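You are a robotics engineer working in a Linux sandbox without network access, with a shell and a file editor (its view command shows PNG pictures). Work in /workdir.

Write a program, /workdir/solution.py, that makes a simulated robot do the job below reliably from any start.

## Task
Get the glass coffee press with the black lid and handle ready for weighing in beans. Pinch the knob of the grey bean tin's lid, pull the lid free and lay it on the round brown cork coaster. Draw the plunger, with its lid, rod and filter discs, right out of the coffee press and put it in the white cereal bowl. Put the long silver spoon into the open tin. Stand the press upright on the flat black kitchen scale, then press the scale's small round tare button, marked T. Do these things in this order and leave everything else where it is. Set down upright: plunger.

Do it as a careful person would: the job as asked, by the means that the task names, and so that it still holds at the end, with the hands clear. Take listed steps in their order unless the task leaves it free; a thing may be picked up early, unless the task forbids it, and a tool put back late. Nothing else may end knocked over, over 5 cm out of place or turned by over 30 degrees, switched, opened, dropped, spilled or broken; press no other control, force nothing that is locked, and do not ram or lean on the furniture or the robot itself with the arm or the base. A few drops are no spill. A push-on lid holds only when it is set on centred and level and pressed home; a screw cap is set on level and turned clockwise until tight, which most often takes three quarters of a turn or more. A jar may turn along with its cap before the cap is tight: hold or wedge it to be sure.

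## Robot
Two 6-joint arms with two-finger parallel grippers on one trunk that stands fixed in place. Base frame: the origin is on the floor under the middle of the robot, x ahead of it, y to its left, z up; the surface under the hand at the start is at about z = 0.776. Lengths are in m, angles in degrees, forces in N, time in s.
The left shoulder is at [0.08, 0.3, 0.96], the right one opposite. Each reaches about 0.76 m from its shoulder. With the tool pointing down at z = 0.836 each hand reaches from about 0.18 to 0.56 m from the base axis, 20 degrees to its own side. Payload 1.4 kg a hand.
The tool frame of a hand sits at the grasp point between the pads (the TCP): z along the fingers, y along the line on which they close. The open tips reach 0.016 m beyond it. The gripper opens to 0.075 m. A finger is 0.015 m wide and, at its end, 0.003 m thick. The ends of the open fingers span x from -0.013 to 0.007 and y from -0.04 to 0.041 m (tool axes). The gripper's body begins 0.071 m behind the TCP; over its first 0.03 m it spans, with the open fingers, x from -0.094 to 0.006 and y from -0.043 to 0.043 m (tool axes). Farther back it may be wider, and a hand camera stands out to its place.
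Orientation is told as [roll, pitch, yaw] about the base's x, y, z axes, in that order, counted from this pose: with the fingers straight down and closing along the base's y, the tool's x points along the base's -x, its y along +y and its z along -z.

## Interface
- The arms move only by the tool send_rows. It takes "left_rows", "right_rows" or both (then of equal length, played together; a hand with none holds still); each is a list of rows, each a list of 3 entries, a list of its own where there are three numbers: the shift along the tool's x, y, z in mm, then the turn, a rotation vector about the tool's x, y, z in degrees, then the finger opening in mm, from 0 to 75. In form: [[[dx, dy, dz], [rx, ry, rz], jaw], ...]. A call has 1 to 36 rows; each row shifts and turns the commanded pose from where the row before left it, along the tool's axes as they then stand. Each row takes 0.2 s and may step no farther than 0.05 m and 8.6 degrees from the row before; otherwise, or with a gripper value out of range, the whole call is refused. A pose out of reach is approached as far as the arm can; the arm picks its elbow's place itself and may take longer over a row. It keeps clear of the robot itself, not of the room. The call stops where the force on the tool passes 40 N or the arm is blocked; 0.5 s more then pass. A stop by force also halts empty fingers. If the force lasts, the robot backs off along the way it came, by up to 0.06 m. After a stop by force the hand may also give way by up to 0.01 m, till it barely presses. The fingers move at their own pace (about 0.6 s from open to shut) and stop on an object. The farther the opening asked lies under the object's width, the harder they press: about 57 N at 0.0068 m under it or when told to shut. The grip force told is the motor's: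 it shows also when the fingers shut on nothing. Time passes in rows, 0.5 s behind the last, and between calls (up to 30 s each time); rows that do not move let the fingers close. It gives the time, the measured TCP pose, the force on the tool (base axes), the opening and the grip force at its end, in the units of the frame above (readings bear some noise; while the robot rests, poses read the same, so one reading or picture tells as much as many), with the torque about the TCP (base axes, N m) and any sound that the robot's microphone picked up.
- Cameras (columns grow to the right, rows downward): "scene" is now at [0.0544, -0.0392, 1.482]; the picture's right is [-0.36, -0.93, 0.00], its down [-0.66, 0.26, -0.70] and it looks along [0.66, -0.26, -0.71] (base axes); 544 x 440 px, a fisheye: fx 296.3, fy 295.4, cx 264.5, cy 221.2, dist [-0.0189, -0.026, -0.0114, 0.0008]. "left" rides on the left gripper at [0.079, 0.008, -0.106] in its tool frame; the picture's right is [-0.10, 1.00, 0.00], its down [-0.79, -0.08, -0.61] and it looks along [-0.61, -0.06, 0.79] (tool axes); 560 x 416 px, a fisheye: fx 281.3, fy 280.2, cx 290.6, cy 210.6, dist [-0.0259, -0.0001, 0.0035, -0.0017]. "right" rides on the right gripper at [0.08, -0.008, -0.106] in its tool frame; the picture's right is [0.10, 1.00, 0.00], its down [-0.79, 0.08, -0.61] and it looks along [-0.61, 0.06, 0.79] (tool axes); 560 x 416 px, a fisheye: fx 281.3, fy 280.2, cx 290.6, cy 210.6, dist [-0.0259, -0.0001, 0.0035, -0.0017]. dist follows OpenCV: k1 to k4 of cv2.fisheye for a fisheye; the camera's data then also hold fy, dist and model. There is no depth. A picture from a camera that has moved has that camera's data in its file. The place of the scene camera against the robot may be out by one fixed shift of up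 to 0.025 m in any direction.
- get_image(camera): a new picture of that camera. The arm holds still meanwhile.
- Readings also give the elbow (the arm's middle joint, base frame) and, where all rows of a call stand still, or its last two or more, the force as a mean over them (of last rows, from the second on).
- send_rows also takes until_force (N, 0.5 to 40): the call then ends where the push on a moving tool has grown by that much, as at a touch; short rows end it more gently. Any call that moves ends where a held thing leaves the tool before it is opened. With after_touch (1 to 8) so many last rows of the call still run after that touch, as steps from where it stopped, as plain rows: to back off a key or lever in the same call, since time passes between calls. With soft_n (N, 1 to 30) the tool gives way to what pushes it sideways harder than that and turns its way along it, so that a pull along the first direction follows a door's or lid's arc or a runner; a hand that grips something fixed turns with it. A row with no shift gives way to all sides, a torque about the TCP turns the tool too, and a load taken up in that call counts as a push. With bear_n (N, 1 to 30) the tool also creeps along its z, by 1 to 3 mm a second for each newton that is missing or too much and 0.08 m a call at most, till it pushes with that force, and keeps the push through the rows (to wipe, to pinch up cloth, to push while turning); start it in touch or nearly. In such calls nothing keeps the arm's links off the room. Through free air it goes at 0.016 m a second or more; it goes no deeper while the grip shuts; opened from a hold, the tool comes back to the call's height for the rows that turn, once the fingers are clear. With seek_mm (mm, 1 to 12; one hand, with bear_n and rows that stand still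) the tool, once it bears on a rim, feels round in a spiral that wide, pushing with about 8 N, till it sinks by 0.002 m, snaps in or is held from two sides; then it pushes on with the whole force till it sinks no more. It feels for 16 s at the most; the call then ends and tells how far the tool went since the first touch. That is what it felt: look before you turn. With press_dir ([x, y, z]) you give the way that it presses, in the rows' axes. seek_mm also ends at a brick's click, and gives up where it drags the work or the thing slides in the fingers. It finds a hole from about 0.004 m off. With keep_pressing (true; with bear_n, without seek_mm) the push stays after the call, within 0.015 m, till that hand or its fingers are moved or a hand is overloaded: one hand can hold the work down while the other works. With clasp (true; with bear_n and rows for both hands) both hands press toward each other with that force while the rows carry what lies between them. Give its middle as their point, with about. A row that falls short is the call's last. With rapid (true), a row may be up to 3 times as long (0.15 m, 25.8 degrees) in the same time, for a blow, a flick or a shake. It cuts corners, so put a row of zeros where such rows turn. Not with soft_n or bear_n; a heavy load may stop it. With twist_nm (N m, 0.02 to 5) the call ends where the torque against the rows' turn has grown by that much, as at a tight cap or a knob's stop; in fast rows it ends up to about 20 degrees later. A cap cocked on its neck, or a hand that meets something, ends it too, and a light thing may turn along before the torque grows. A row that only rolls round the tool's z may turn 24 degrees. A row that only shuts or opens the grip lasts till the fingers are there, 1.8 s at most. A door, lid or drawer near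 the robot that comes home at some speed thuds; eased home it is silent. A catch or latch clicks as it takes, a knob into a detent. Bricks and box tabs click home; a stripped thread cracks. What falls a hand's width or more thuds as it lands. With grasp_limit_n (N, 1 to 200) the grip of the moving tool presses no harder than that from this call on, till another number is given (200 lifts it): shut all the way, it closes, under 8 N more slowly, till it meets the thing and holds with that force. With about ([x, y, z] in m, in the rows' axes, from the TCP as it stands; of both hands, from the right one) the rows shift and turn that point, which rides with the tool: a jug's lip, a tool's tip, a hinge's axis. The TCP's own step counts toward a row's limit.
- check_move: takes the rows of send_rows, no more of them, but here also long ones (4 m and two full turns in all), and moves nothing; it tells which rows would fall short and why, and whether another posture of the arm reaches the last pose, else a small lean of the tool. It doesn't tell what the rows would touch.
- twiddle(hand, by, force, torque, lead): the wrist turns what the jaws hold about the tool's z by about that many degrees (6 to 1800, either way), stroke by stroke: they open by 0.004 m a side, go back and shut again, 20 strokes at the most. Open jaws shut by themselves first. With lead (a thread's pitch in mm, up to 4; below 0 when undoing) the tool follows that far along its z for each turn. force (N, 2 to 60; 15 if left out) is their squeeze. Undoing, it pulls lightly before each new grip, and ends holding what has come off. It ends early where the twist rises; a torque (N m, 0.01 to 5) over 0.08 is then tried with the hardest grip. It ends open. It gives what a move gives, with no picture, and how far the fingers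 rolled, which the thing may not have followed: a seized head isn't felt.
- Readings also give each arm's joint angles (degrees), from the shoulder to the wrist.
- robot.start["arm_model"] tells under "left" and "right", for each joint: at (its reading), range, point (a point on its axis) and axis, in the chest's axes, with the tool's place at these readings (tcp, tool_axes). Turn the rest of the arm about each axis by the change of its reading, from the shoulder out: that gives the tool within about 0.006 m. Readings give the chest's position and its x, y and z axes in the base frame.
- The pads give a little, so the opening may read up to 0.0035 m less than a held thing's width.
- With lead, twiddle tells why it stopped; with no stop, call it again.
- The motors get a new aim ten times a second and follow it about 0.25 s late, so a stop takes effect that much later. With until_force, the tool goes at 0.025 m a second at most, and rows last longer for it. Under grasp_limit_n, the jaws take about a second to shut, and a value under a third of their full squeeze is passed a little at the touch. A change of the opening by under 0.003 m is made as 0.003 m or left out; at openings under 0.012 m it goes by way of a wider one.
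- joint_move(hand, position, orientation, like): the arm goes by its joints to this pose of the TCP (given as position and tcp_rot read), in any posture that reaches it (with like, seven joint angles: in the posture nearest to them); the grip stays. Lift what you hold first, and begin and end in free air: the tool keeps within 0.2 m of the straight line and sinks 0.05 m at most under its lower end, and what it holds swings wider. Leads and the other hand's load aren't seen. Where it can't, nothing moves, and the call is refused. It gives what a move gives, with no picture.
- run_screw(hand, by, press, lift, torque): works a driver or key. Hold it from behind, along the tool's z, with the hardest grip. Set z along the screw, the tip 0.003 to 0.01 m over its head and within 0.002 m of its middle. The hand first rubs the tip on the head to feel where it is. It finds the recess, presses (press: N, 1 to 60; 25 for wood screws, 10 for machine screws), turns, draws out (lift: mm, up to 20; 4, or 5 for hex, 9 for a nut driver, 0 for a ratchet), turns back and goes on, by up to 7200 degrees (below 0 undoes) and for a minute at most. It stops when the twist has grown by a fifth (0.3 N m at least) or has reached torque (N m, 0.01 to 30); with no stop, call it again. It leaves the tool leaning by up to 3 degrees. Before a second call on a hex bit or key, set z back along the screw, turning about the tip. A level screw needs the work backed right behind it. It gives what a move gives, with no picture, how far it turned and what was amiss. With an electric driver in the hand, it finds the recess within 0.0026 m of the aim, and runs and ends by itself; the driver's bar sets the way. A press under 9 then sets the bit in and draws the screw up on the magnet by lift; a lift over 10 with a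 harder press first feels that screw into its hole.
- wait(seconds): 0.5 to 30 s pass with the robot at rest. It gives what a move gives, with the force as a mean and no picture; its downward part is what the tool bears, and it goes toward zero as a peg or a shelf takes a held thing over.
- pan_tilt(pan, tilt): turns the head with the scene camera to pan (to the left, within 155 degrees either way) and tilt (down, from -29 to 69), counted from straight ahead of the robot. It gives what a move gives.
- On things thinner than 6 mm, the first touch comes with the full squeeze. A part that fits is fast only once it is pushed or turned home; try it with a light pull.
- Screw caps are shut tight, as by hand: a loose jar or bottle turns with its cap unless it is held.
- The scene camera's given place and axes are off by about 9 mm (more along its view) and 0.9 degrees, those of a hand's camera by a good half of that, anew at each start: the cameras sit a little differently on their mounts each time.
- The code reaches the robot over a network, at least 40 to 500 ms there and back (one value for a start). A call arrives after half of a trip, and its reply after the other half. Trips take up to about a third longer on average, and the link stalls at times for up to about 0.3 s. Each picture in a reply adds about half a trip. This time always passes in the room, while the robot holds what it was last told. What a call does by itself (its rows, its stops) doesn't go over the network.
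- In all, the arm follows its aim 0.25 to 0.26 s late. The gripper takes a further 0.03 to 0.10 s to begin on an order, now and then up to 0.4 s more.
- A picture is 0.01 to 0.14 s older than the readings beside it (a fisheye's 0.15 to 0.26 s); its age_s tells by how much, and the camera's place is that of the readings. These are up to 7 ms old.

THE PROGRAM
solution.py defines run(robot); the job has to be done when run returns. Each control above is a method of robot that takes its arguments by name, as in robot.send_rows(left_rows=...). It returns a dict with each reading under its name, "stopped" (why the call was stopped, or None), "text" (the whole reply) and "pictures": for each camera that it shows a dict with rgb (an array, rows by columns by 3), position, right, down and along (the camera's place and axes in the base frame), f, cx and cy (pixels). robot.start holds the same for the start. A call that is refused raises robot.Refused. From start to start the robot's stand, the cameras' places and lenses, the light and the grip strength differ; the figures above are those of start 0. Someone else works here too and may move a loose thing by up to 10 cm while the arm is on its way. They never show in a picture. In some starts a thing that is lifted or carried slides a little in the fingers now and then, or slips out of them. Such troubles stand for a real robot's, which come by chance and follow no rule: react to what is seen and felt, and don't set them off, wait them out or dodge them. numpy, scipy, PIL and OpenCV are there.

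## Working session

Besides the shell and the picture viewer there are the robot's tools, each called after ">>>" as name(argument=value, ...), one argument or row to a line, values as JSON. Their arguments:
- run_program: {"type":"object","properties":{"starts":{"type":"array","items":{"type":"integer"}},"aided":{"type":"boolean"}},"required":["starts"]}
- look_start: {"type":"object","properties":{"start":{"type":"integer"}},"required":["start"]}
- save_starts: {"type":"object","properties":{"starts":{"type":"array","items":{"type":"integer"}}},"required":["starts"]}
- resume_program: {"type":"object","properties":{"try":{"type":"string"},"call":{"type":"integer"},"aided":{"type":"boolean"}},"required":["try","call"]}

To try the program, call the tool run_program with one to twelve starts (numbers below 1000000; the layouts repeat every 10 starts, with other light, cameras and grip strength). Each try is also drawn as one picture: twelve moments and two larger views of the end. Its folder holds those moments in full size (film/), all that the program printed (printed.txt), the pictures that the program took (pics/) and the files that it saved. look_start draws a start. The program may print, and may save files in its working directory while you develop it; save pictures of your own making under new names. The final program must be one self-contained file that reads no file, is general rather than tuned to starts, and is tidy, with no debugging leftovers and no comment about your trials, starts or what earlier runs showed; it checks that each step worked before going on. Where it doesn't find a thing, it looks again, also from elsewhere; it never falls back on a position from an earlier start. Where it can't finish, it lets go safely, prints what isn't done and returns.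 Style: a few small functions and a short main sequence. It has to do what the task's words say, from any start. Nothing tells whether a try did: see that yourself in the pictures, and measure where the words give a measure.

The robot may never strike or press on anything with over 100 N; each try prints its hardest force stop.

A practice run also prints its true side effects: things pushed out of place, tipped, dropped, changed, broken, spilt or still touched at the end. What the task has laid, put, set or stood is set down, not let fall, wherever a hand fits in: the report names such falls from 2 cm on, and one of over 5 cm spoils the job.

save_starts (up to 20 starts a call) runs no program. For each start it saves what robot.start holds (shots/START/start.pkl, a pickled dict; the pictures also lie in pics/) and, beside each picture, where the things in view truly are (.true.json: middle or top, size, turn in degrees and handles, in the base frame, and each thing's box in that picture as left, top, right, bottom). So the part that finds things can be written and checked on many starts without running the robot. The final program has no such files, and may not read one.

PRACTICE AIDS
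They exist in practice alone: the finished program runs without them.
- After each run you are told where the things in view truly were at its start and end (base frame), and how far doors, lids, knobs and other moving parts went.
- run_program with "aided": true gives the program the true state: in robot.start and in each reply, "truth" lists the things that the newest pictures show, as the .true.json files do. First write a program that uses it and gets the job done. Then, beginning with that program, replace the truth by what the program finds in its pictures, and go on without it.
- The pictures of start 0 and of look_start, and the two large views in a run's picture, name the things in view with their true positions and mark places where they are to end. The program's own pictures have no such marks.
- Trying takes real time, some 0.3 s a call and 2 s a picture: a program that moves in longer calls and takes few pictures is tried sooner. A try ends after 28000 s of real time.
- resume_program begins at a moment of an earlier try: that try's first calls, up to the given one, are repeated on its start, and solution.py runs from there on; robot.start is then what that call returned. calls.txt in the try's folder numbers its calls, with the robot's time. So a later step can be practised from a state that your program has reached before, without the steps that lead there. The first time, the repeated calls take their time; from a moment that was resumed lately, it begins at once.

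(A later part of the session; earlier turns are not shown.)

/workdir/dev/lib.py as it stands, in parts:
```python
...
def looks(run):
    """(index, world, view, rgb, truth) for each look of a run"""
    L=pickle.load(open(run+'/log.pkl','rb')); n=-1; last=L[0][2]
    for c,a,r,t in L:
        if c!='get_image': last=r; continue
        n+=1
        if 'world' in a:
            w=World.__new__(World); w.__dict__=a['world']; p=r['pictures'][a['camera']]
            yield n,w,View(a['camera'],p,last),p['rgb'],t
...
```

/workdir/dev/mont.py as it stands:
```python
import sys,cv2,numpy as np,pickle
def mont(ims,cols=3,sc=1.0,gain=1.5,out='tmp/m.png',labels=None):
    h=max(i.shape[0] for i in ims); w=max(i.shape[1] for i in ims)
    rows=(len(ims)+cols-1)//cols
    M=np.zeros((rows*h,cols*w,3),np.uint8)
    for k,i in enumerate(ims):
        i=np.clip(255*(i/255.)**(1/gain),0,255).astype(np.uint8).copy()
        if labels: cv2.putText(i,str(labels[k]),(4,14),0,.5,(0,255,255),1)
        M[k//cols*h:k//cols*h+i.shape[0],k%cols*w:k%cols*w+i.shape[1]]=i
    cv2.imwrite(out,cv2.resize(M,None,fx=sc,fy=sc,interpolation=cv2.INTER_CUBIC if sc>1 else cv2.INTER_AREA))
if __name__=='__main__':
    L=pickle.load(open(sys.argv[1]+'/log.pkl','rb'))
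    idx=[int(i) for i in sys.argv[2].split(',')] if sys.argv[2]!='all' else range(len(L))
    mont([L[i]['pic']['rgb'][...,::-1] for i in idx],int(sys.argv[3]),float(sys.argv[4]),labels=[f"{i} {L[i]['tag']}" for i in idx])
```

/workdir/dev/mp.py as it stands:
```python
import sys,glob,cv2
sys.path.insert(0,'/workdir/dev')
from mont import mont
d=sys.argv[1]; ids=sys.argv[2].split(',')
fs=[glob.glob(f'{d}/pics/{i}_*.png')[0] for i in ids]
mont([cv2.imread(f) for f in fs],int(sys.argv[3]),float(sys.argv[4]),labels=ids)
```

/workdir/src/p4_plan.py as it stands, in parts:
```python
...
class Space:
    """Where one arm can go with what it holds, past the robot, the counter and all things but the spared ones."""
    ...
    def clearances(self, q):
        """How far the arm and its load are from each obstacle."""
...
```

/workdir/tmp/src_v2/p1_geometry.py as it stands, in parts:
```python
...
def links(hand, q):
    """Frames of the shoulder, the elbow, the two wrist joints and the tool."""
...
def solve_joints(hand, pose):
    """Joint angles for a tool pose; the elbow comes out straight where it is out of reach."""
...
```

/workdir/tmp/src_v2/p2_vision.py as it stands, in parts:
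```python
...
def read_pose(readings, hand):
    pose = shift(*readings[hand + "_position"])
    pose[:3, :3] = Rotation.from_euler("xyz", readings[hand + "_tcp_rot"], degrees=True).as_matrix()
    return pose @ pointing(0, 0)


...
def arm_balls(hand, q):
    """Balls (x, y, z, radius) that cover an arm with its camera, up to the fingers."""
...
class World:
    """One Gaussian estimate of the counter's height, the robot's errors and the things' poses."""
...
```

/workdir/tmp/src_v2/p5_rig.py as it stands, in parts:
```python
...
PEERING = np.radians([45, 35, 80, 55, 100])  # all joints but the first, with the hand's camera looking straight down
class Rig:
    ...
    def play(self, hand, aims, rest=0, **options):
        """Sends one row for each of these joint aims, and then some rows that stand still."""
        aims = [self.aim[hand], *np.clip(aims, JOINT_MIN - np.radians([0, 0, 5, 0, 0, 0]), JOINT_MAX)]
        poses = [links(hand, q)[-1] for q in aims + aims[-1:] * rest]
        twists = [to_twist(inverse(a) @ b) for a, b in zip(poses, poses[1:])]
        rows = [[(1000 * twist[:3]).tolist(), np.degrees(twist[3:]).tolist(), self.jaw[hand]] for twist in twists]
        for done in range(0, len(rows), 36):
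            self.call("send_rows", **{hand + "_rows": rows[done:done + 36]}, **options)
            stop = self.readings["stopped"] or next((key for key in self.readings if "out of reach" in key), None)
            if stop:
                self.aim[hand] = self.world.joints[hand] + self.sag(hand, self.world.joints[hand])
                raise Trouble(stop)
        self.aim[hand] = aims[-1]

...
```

View /workdir/tmp/m.png

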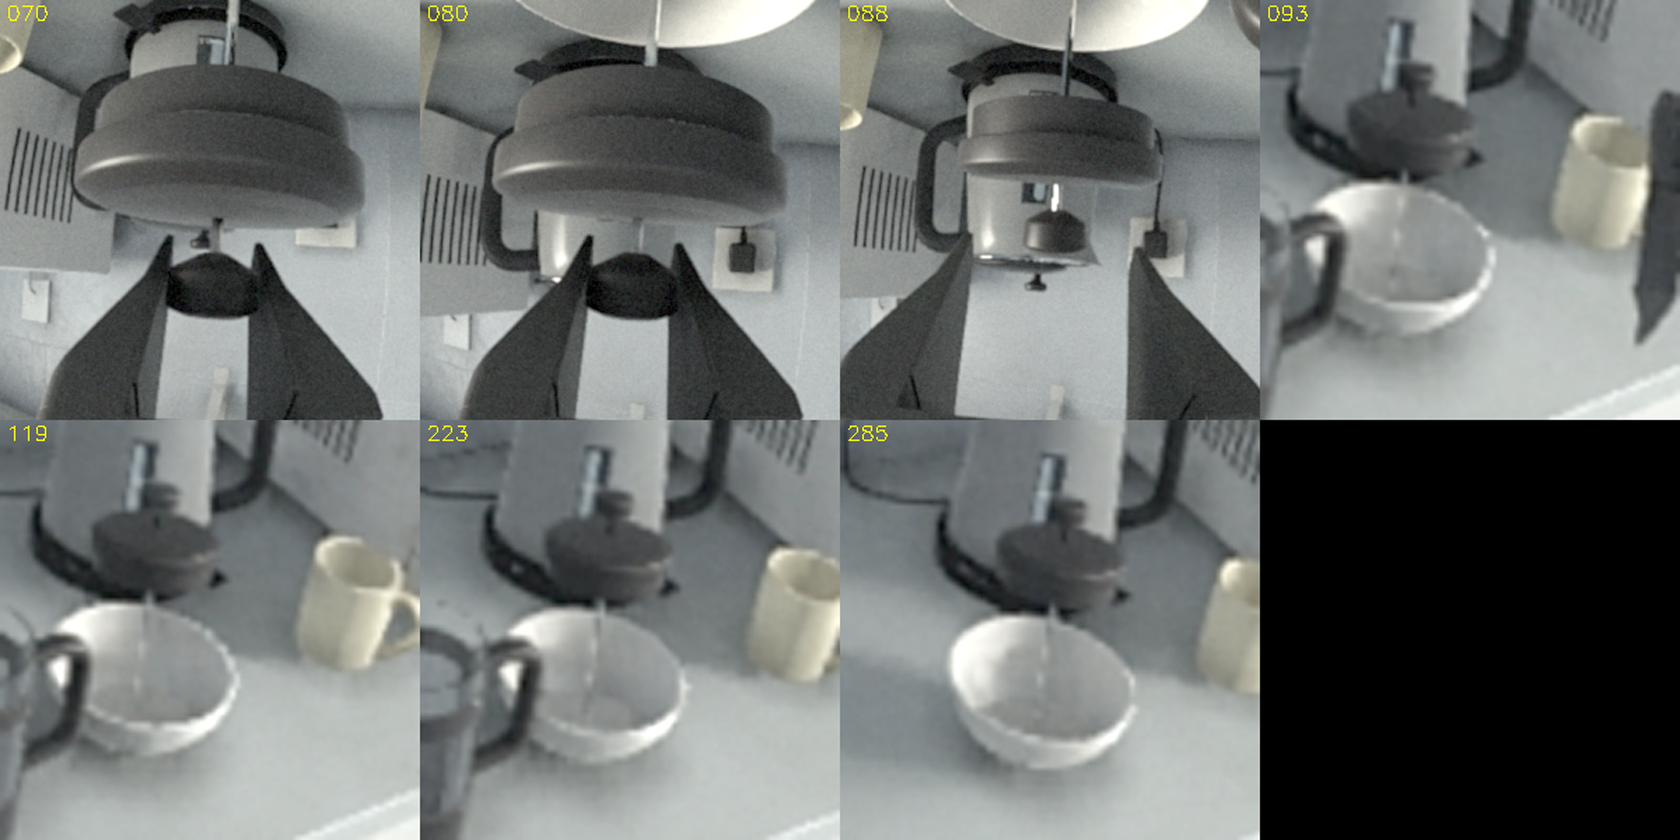

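```bash
cd /workdir && cat > dev/v11.py <<'E'
from lib import *
L=pickle.load(open('runs/037_start227/log.pkl','rb'))
w=None
for i,(c,a,r,T) in enumerate(L):
    if 'world' in a: w=World.__new__(World); w.__dict__=a['world']
    if 505<r.get('time_s',0)<545 and c!='get_image':
        h='right'; q=solve_joints(h,read_pose(r,h)); sp=Space(w,h,15); cl=sp.clearances(q)
        print(i,c,[k for k in a if 'rows' in k or k=='hand'],r['time_s'],np.round(np.degrees(q)),r['right_position'],'cl %.0f'%(cl.min()*1000),np.round(sp.cylinders[cl.argmin()],2),T['plunger']['tilt'],T['plunger']['handles'])
print(links('right',np.r_[0,PEERING])[-1].round(3)); print(arm_balls('right',np.r_[0,PEERING]).round(3)[-8:])
E
OMP_NUM_THREADS=1 python3 dev/v11.py; sed -n 78,195p runs/053_start409/calls.txt | tr '\n' ';' | sed 's/send_rows/S/g; s/get_image/IMG/g; s/ s / /g'; python3 dev/mp.py runs/053_start409 115,121,124,126,128,149,152,157,159,180,182,192,194,205,210,223 4 0.8
```

```text
282 send_rows ['right_rows'] 505.2 [ 18.  30. 139. -60. 106.   4.] [0.5134, -0.1997, 0.8366] cl 0 [0.   0.   9.   0.   0.76] 1 [[0.537, -0.281, 0.974]]
283 send_rows ['right_rows'] 506.8 [ 18.  30. 139. -60. 106.   4.] [0.5134, -0.1997, 0.8366] cl 0 [0.   0.   9.   0.   0.76] 1 [[0.537, -0.281, 0.974]]
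284 send_rows ['right_rows'] 509.4 [ 20.  22. 150. -62. 108.   5.] [0.4698, -0.2009, 0.8491] cl 13 [0.   0.   9.   0.   0.76] 1 [[0.537, -0.281, 0.974]]
286 send_rows ['right_rows'] 515.7 [ 20. -14.  98.  66.  90.  -0.] [0.3181, -0.2072, 1.072] cl 96 [ 0.06 -0.3   0.06  0.    1.  ] 1 [[0.537, -0.281, 0.974]]
287 joint_move ['hand'] 517.3 [-50. -15.  98.  66.  91.   0.] [0.235, -0.5107, 1.0712] cl 96 [ 0.06 -0.3   0.06  0.    1.  ] 1 [[0.537, -0.281, 0.974]]
288 pan_tilt [] 518.4 [-50. -15.  98.  66.  91.   0.] [0.2349, -0.5107, 1.0712] cl 96 [ 0.06 -0.3   0.06  0.    1.  ] 1 [[0.537, -0.281, 0.974]]
290 send_rows ['right_rows'] 520.0 [-50. -14.  98.  66.  90.   0.] [0.237, -0.5111, 1.0694] cl 97 [ 0.06 -0.3   0.06  0.    1.  ] 1 [[0.537, -0.281, 0.974]]
291 joint_move ['hand'] 521.7 [ 26. -14.  98.  66.  89.  -1.] [0.3105, -0.1776, 1.0714] cl 97 [ 0.06 -0.3   0.06  0.    1.  ] 1 [[0.537, -0.281, 0.974]]
292 send_rows ['right_rows'] 525.1 [ 26.   1. 165. -55. 112.   8.] [0.3892, -0.2031, 0.8746] cl 15 [ 0.06 -0.3   0.06  0.    1.  ] 1 [[0.537, -0.281, 0.974]]
294 send_rows ['right_rows'] 527.1 [ 20.  22. 148. -59. 108.   6.] [0.4719, -0.2015, 0.8491] cl 16 [ 0.5  -0.2   0.01  0.82  0.9 ] 1 [[0.537, -0.281, 0.974]]
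296 send_rows ['right_rows'] 529.9 [ 17.  30. 139. -58. 105.   5.] [0.5127, -0.201, 0.835] cl -3 [ 0.5  -0.2   0.01  0.82  0.9 ] 1 [[0.537, -0.281, 0.974]]
297 send_rows ['right_rows'] 531.7 [ 17.  30. 139. -59. 105.   4.] [0.5132, -0.2028, 0.8344] cl -5 [ 0.5  -0.2   0.01  0.82  0.9 ] 12 [[0.523, -0.252, 0.971]]
298 send_rows ['right_rows'] 533.3 [ 17.  30. 139. -59. 105.   4.] [0.5141, -0.2027, 0.8354] cl -5 [ 0.5  -0.2   0.01  0.82  0.9 ] 12 [[0.523, -0.252, 0.971]]
299 send_rows ['right_rows'] 535.7 [ 17.  20. 138. -48. 105.   4.] [0.512, -0.2018, 0.8773] cl -6 [ 0.5  -0.2   0.01  0.88  0.91] 12 [[0.525, -0.252, 0.971]]
300 send_rows ['right_rows'] 537.2 [ 17.  20. 138. -48. 105.   4.] [0.512, -0.2018, 0.8773] cl -6 [ 0.5  -0.2   0.01  0.88  0.91] 12 [[0.525, -0.252, 0.971]]
302 send_rows ['right_rows'] 543.3 [ 18.  67.  51.  -6. 106.   4.] [0.75, -0.1208, 0.8809] cl 28 [ 0.72 -0.02  0.13  0.77  0.78] 12 [[0.525, -0.253, 0.971]]
[[-0.03   0.959  0.28   0.568]
 [ 0.807 -0.142  0.574 -0.169]
 [ 0.59   0.243 -0.77   1.077]
 [ 0.     0.     0.     1.   ]]
[[ 0.498 -0.3    1.248  0.042]
 [ 0.584 -0.3    1.201  0.042]
 [ 0.523 -0.3    1.179  0.042]
 [ 0.534 -0.277  1.148  0.036]
 [ 0.541 -0.243  1.142  0.044]
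 [ 0.542 -0.281  1.113  0.044]
 [ 0.531 -0.168  1.222  0.02 ]
 [ 0.532 -0.2    1.202  0.02 ]]
78 153.6 IMG;79 158.4 S;80 158.7 IMG;81 163.5 S;82 163.8 IMG;83 168.6 S;84 168.8 IMG;85 176.8 S;86 178.3 joint_move;87 180.2 S;88 182.1 joint_move;89 186.9 S;90 187.1 IMG;91 189.7 S;92 189.9 IMG;93 195.2 S;94 197.1 joint_move;95 198.3 pan_tilt;96 198.6 IMG;97 203.9 S;98 204.1 IMG;99 209.2 S;100 209.5 IMG;101 214.1 S;102 214.4 IMG;103 219.0 S;104 219.3 IMG;105 226.9 S;106 228.4 joint_move;107 229.8 S;108 231.2 joint_move;109 236.2 S;110 236.4 IMG;111 240.9 S;112 241.2 IMG;113 245.8 S;114 246.1 IMG;115 250.8 S;116 251.1 IMG;117 259.0 S;118 260.9 joint_move;119 262.3 S;120 263.5 joint_move;121 268.5 S;122 268.8 IMG;123 273.3 S;124 273.6 IMG;125 281.2 S;126 282.9 joint_move;127 287.9 S;128 288.2 IMG;129 292.7 S;130 293.0 IMG;131 300.3 S;132 302.1 joint_move;133 306.9 S;134 307.2 IMG;135 311.8 S;136 312.0 IMG;137 319.5 S;138 321.3 joint_move;139 326.3 S;140 326.5 IMG;141 330.6 S;142 330.9 IMG;143 338.6 S;144 340.7 joint_move;145 342.8 S;146 344.7 joint_move;147 348.1 S;148 348.4 IMG;149 350.5 S;150 350.8 IMG;151 353.9 S;152 355.2 S;153 356.4 S;154 359.3 S;155 360.9 S;156 362.2 S;157 364.6 S;158 366.2 S;159 366.5 IMG;160 371.4 S;161 371.6 IMG;162 372.0 IMG;163 373.6 S;164 378.0 S;165 379.6 S;166 380.7 S;167 381.9 S;168 383.6 S;169 385.4 S;170 387.1 S;171 389.9 S;172 390.2 IMG;173 394.8 S;174 396.5 joint_move;175 397.8 pan_tilt;176 398.0 IMG;177 403.3 S;178 403.5 IMG;179 408.2 S;180 408.4 IMG;181 413.0 S;182 413.3 IMG;183 417.8 S;184 418.1 IMG;185 425.6 S;186 427.1 joint_move;187 428.4 pan_tilt;188 428.7 IMG;189 432.8 S;190 433.1 IMG;191 435.2 S;192 435.4 IMG;193 438.5 S;194 442.1 S;195 443.7 S;
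```

View /workdir/tmp/m.png

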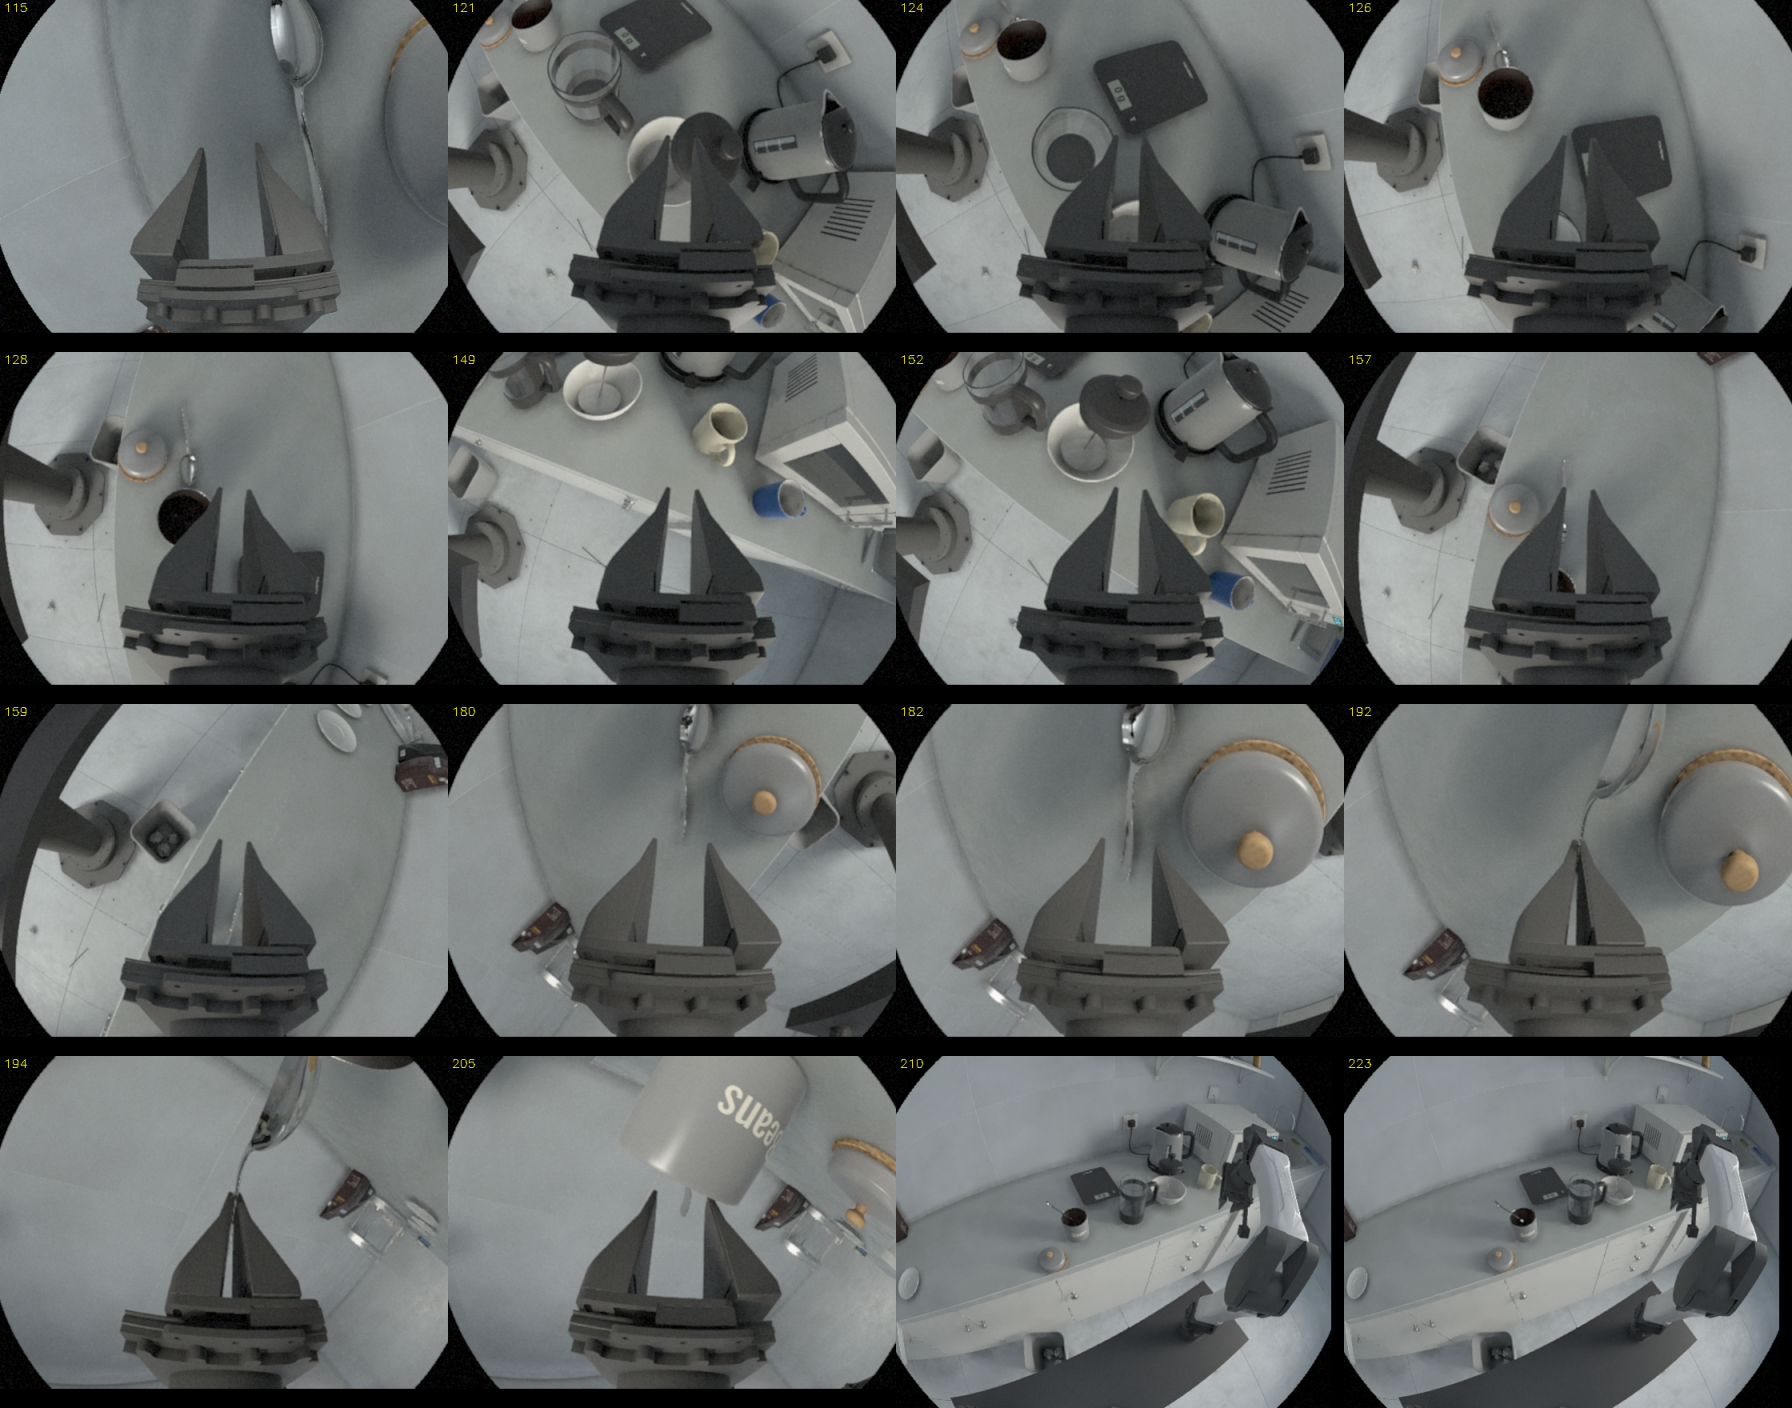

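```bash
cd /workdir && wc -l src/*.py && cat src/p1_geometry.py
```

```text
  188 src/p1_geometry.py
  343 src/p2_vision.py
  192 src/p3_search.py
  146 src/p4_plan.py
  144 src/p5_rig.py
  410 src/p6_job.py
 1423 total
"""Gets a coffee press ready for weighing in beans.

Things are found by fitting their outlines to the pictures. The same fits calibrate the arms and the
cameras, so all poses below are true poses (4 x 4, base frame, metres) unless called readings.
"""
import copy
import itertools
import operator
from contextlib import suppress
from dataclasses import dataclass, replace

import cv2
import numpy as np
from scipy.spatial.transform import Rotation

SIDE = {"left": 1, "right": -1}
UP = np.array([0.0, 0.0, 1.0])
first = operator.itemgetter(0)


class Trouble(Exception):
    """A step did not go as planned."""


# ---------------------------------------------------------------- poses and arm geometry

UPPER_ARM, FOREARM, WRIST, ELBOW_CRANK = 0.264, 0.2522, 0.074, np.radians(13.76)
HAND = np.array([0.044, 0.0, 0.1664])
JOINT_MIN = np.radians([-148, -88, 24, -88, 2, -118])
JOINT_MAX = np.radians([173, 118, 175, 88, 178, 118])


def shift(x=0.0, y=0.0, z=0.0):
    pose = np.eye(4)
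    pose[:3, 3] = x, y, z
    return pose


def spin(axis, angle):
    """Turn about the x (0), y (1) or z (2) axis, in radians."""
    pose, i, j = np.eye(4), (axis + 1) % 3, (axis + 2) % 3
    pose[i, i] = pose[j, j] = np.cos(angle)
    pose[j, i] = np.sin(angle)
    pose[i, j] = -pose[j, i]
    return pose


def from_twist(twist):
    pose = shift(*twist[:3])
    pose[:3, :3] = cv2.Rodrigues(np.array(twist[3:], float))[0]
    return pose


def to_twist(pose):
    return np.r_[pose[:3, 3], Rotation.from_matrix(pose[:3, :3]).as_rotvec()]


def inverse(pose):
    return np.linalg.inv(pose)


def apply(pose, points):
    return np.asarray(points) @ pose[:3, :3].T + pose[:3, 3]


def unit(vectors):
    return vectors / (np.linalg.norm(vectors, axis=-1, keepdims=True) + 1e-12)


def gap(a, b):
    """Distance (m) and angle (degrees) between two poses."""
    cosine = (np.sum(a[:3, :3] * b[:3, :3]) - 1) / 2
    return np.linalg.norm(a[:3, 3] - b[:3, 3]), np.degrees(np.arccos(np.clip(cosine, -1, 1)))


def tilt_of(pose):
    return np.degrees(np.arccos(np.clip(pose[2, 2], -1, 1)))


def pointing(heading, tilt, roll=0.0):
    """Tool orientation: fingers raised by tilt from straight down toward heading, then rolled (degrees)."""
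    return spin(2, np.radians(heading)) @ spin(1, np.radians(180 - tilt)) @ spin(2, np.radians(roll))


def line(a, b, step=0.02, turn=6.0):
    """Poses along the straight way from a (left out) to b."""
    distance, angle = gap(a, b)
    count, twist = int(max(distance / step, angle / turn)) + 1, to_twist(inverse(a) @ b)
    return [a @ from_twist(twist * (i + 1) / count) for i in range(count)]


def shoulder(hand):
    return np.array([0.06, 0.3 * SIDE[hand], 0.96])


def bearing(hand, point):
    x, y = point[:2] - shoulder(hand)[:2]
    return np.degrees(np.arctan2(y, x))


def links(hand, q):
    """Frames of the shoulder, the elbow, the two wrist joints and the tool."""
    side = SIDE[hand]
    upper = shift(*shoulder(hand)) @ spin(2, -side * q[0]) @ shift(0.02) @ spin(1, q[1])
    fore = upper @ shift(z=UPPER_ARM) @ spin(1, q[2] - ELBOW_CRANK)
    pitch = fore @ shift(z=FOREARM) @ spin(1, q[3] + ELBOW_CRANK)
    yaw = pitch @ shift(z=WRIST) @ spin(0, -side * (q[4] - np.pi / 2))
    return upper, fore, pitch, yaw, yaw @ spin(2, -side * q[5]) @ shift(*HAND)


def solve_joints(hand, pose):
    """Joint angles for a tool pose; the elbow comes out straight where it is out of reach."""
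    side = SIDE[hand]
    wrist = apply(pose, -HAND) - shoulder(hand)
    heading = np.arctan2(wrist[1], wrist[0])
    axes = spin(2, -heading) @ pose
    yaw, pitch = np.arcsin(np.clip(axes[1, 2], -1, 1)), np.arctan2(axes[0, 2], axes[2, 2]) % (2 * np.pi)
    rest = spin(0, yaw) @ spin(1, -pitch) @ axes
    out, up = np.hypot(*wrist[:2]) - 0.02 - WRIST * np.sin(pitch), wrist[2] - WRIST * np.cos(pitch)
    span = np.hypot(out, up)
    bend = np.arccos(np.clip((span ** 2 - UPPER_ARM ** 2 - FOREARM ** 2) / (2 * UPPER_ARM * FOREARM), -1, 1))
    lean = np.arctan2(out, up) - np.arctan2(FOREARM * np.sin(bend), UPPER_ARM + FOREARM * np.cos(bend))
    return np.array([-side * heading, lean, bend + ELBOW_CRANK, pitch - lean - bend - ELBOW_CRANK,
                     np.pi / 2 + side * yaw, -side * np.arctan2(rest[1, 0], rest[0, 0])])


# ---------------------------------------------------------------- shapes: lists of (convex points, tone)

DARK, LIGHT, BROWN, GREY, UNSEEN = range(5)


def lathe(profile, x=0.0, y=0.0, widen=1.0):
    """Points of a round solid from (radius, height) pairs, all given in mm."""
    angle = np.linspace(0, 2 * np.pi, 48, endpoint=False)
    rings = [np.c_[x + r * np.cos(angle), y + widen * r * np.sin(angle), np.full(48, z)] for r, z in profile]
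    return np.vstack(rings) / 1000


def slab(width, depth, corner, heights, x=0.0, y=0.0):
    """Points of a box with rounded corners, given in mm."""
    ring = [(corner, z) for z in heights]
    return np.vstack([lathe(ring, x + i * (width / 2 - corner), y + j * (depth / 2 - corner))
                      for i in (-1, 1) for j in (-1, 1)])


def tube(path, radius, width):
    """Convex pieces of an oval bar along a path of (x, z) pairs, given in mm."""
    angle = np.linspace(-1.4, 1.4, 7)
    balls = [lathe(zip(radius * np.cos(angle), z + radius * np.sin(angle)), x, 0, width / radius)[::3] for x, z in path]
    return [np.vstack(pair) for pair in zip(balls, balls[1:])]


def gripper(opening):
    """The fingers' tips and roots and the gripper's body, in the tool's frame."""
    tip = [(5.5, 0, 17.7), (5.5, 3.5, 17.7), (-10.3, 0, 10), (6, 0, -10.2), (6, 8.1, -10.2),
           (-48.7, 2.8, -30), (0, 0, -30)]
    root = [(6, 8.1, -10.2), (0, 0, -10.2), (6, 24, -48), (6, 24, -78), (6, 0, -78), (-48.7, 2.8, -30),
            (-94, 2.8, -52), (-94, 0, -78), (-94, 20, -78)]
    fingers = [(np.array(part) / 1000 + [0, opening / 2, 0]) * [1, side, 1] for side in (-1, 1) for part in (tip, root)]
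    return [(part, DARK) for part in fingers + [slab(100, 96, 1, [-60, -150], x=-44)]]


# The lid and the plunger have their origin in the knob, all other things in the middle of their foot.
SHAPES = {
    "coaster": [(lathe([(50, 0), (50, 6)]), BROWN)],
    "tin": [(lathe([(45.5, 0), (45.5, 90)]), GREY)],
    "lid": [(lathe([(6, -5), (10.6, -2), (10.6, 2.6), (8, 4.5)]), BROWN), (lathe([(5, -13), (5, -5)]), BROWN),
            (lathe([(48, -38.5), (48, -23.5), (42, -17.5), (5, -13)]), GREY)],
    "plunger": [(lathe([(5, -11), (14.3, -5.7), (15.3, 6), (10, 9.5)]), DARK),
                (lathe([(48.6, -42.3), (48.6, -31), (42, -27), (3, -25)]), DARK),
                (lathe([(43.5, -58), (43.5, -42)]), DARK),
                (lathe([(2, -180), (2, -120), (2, -58)]), UNSEEN), (lathe([(43, -193), (43, -180)]), UNSEEN)],
    "press": [(lathe([(46, 0), (49, 4), (49, 48.2)]), DARK), (lathe([(48.8, 127.2), (48.8, 148.7)]), DARK),
              *((part, DARK) for part in tube([(50, 141.4), (81, 141.4), (92, 136.4), (97, 125.4),
                                               (97, 58.7), (92, 47.7), (81, 42.7), (50, 42.7)], 6.8, 10.1)),
              (lathe([(47, 48), (47, 90), (47, 173)]), UNSEEN)],
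    "bowl": [(lathe([(28.5, 0), (46.2, 12), (61.3, 28), (71.2, 48), (74.9, 66), (73.9, 68)]), LIGHT)],
    "scale": [(slab(62.6, 25.7, 0.1, [18], y=-85), LIGHT), (slab(170, 220, 20.5, [2.4, 18]), DARK)],
    "spoon": [(lathe([(12, 0), (30, 12)], x=64, widen=0.65), GREY), (slab(128, 12, 5, [0, 16], x=-30), GREY)],
}
FOOT = {"lid": 0.039, "plunger": 0.193}
BUTTON = np.array([0.055, -0.086, 0.020])
FINGERTIP = np.array([0.003, 0.0, 0.0165])


def spoon_handle(along):
    """Points on the middle line of the spoon's handle, which rises toward the bowl."""
    return np.c_[along, 0 * along, np.interp(along, [-0.075, 0.018], [0.0015, 0.0165])]
```

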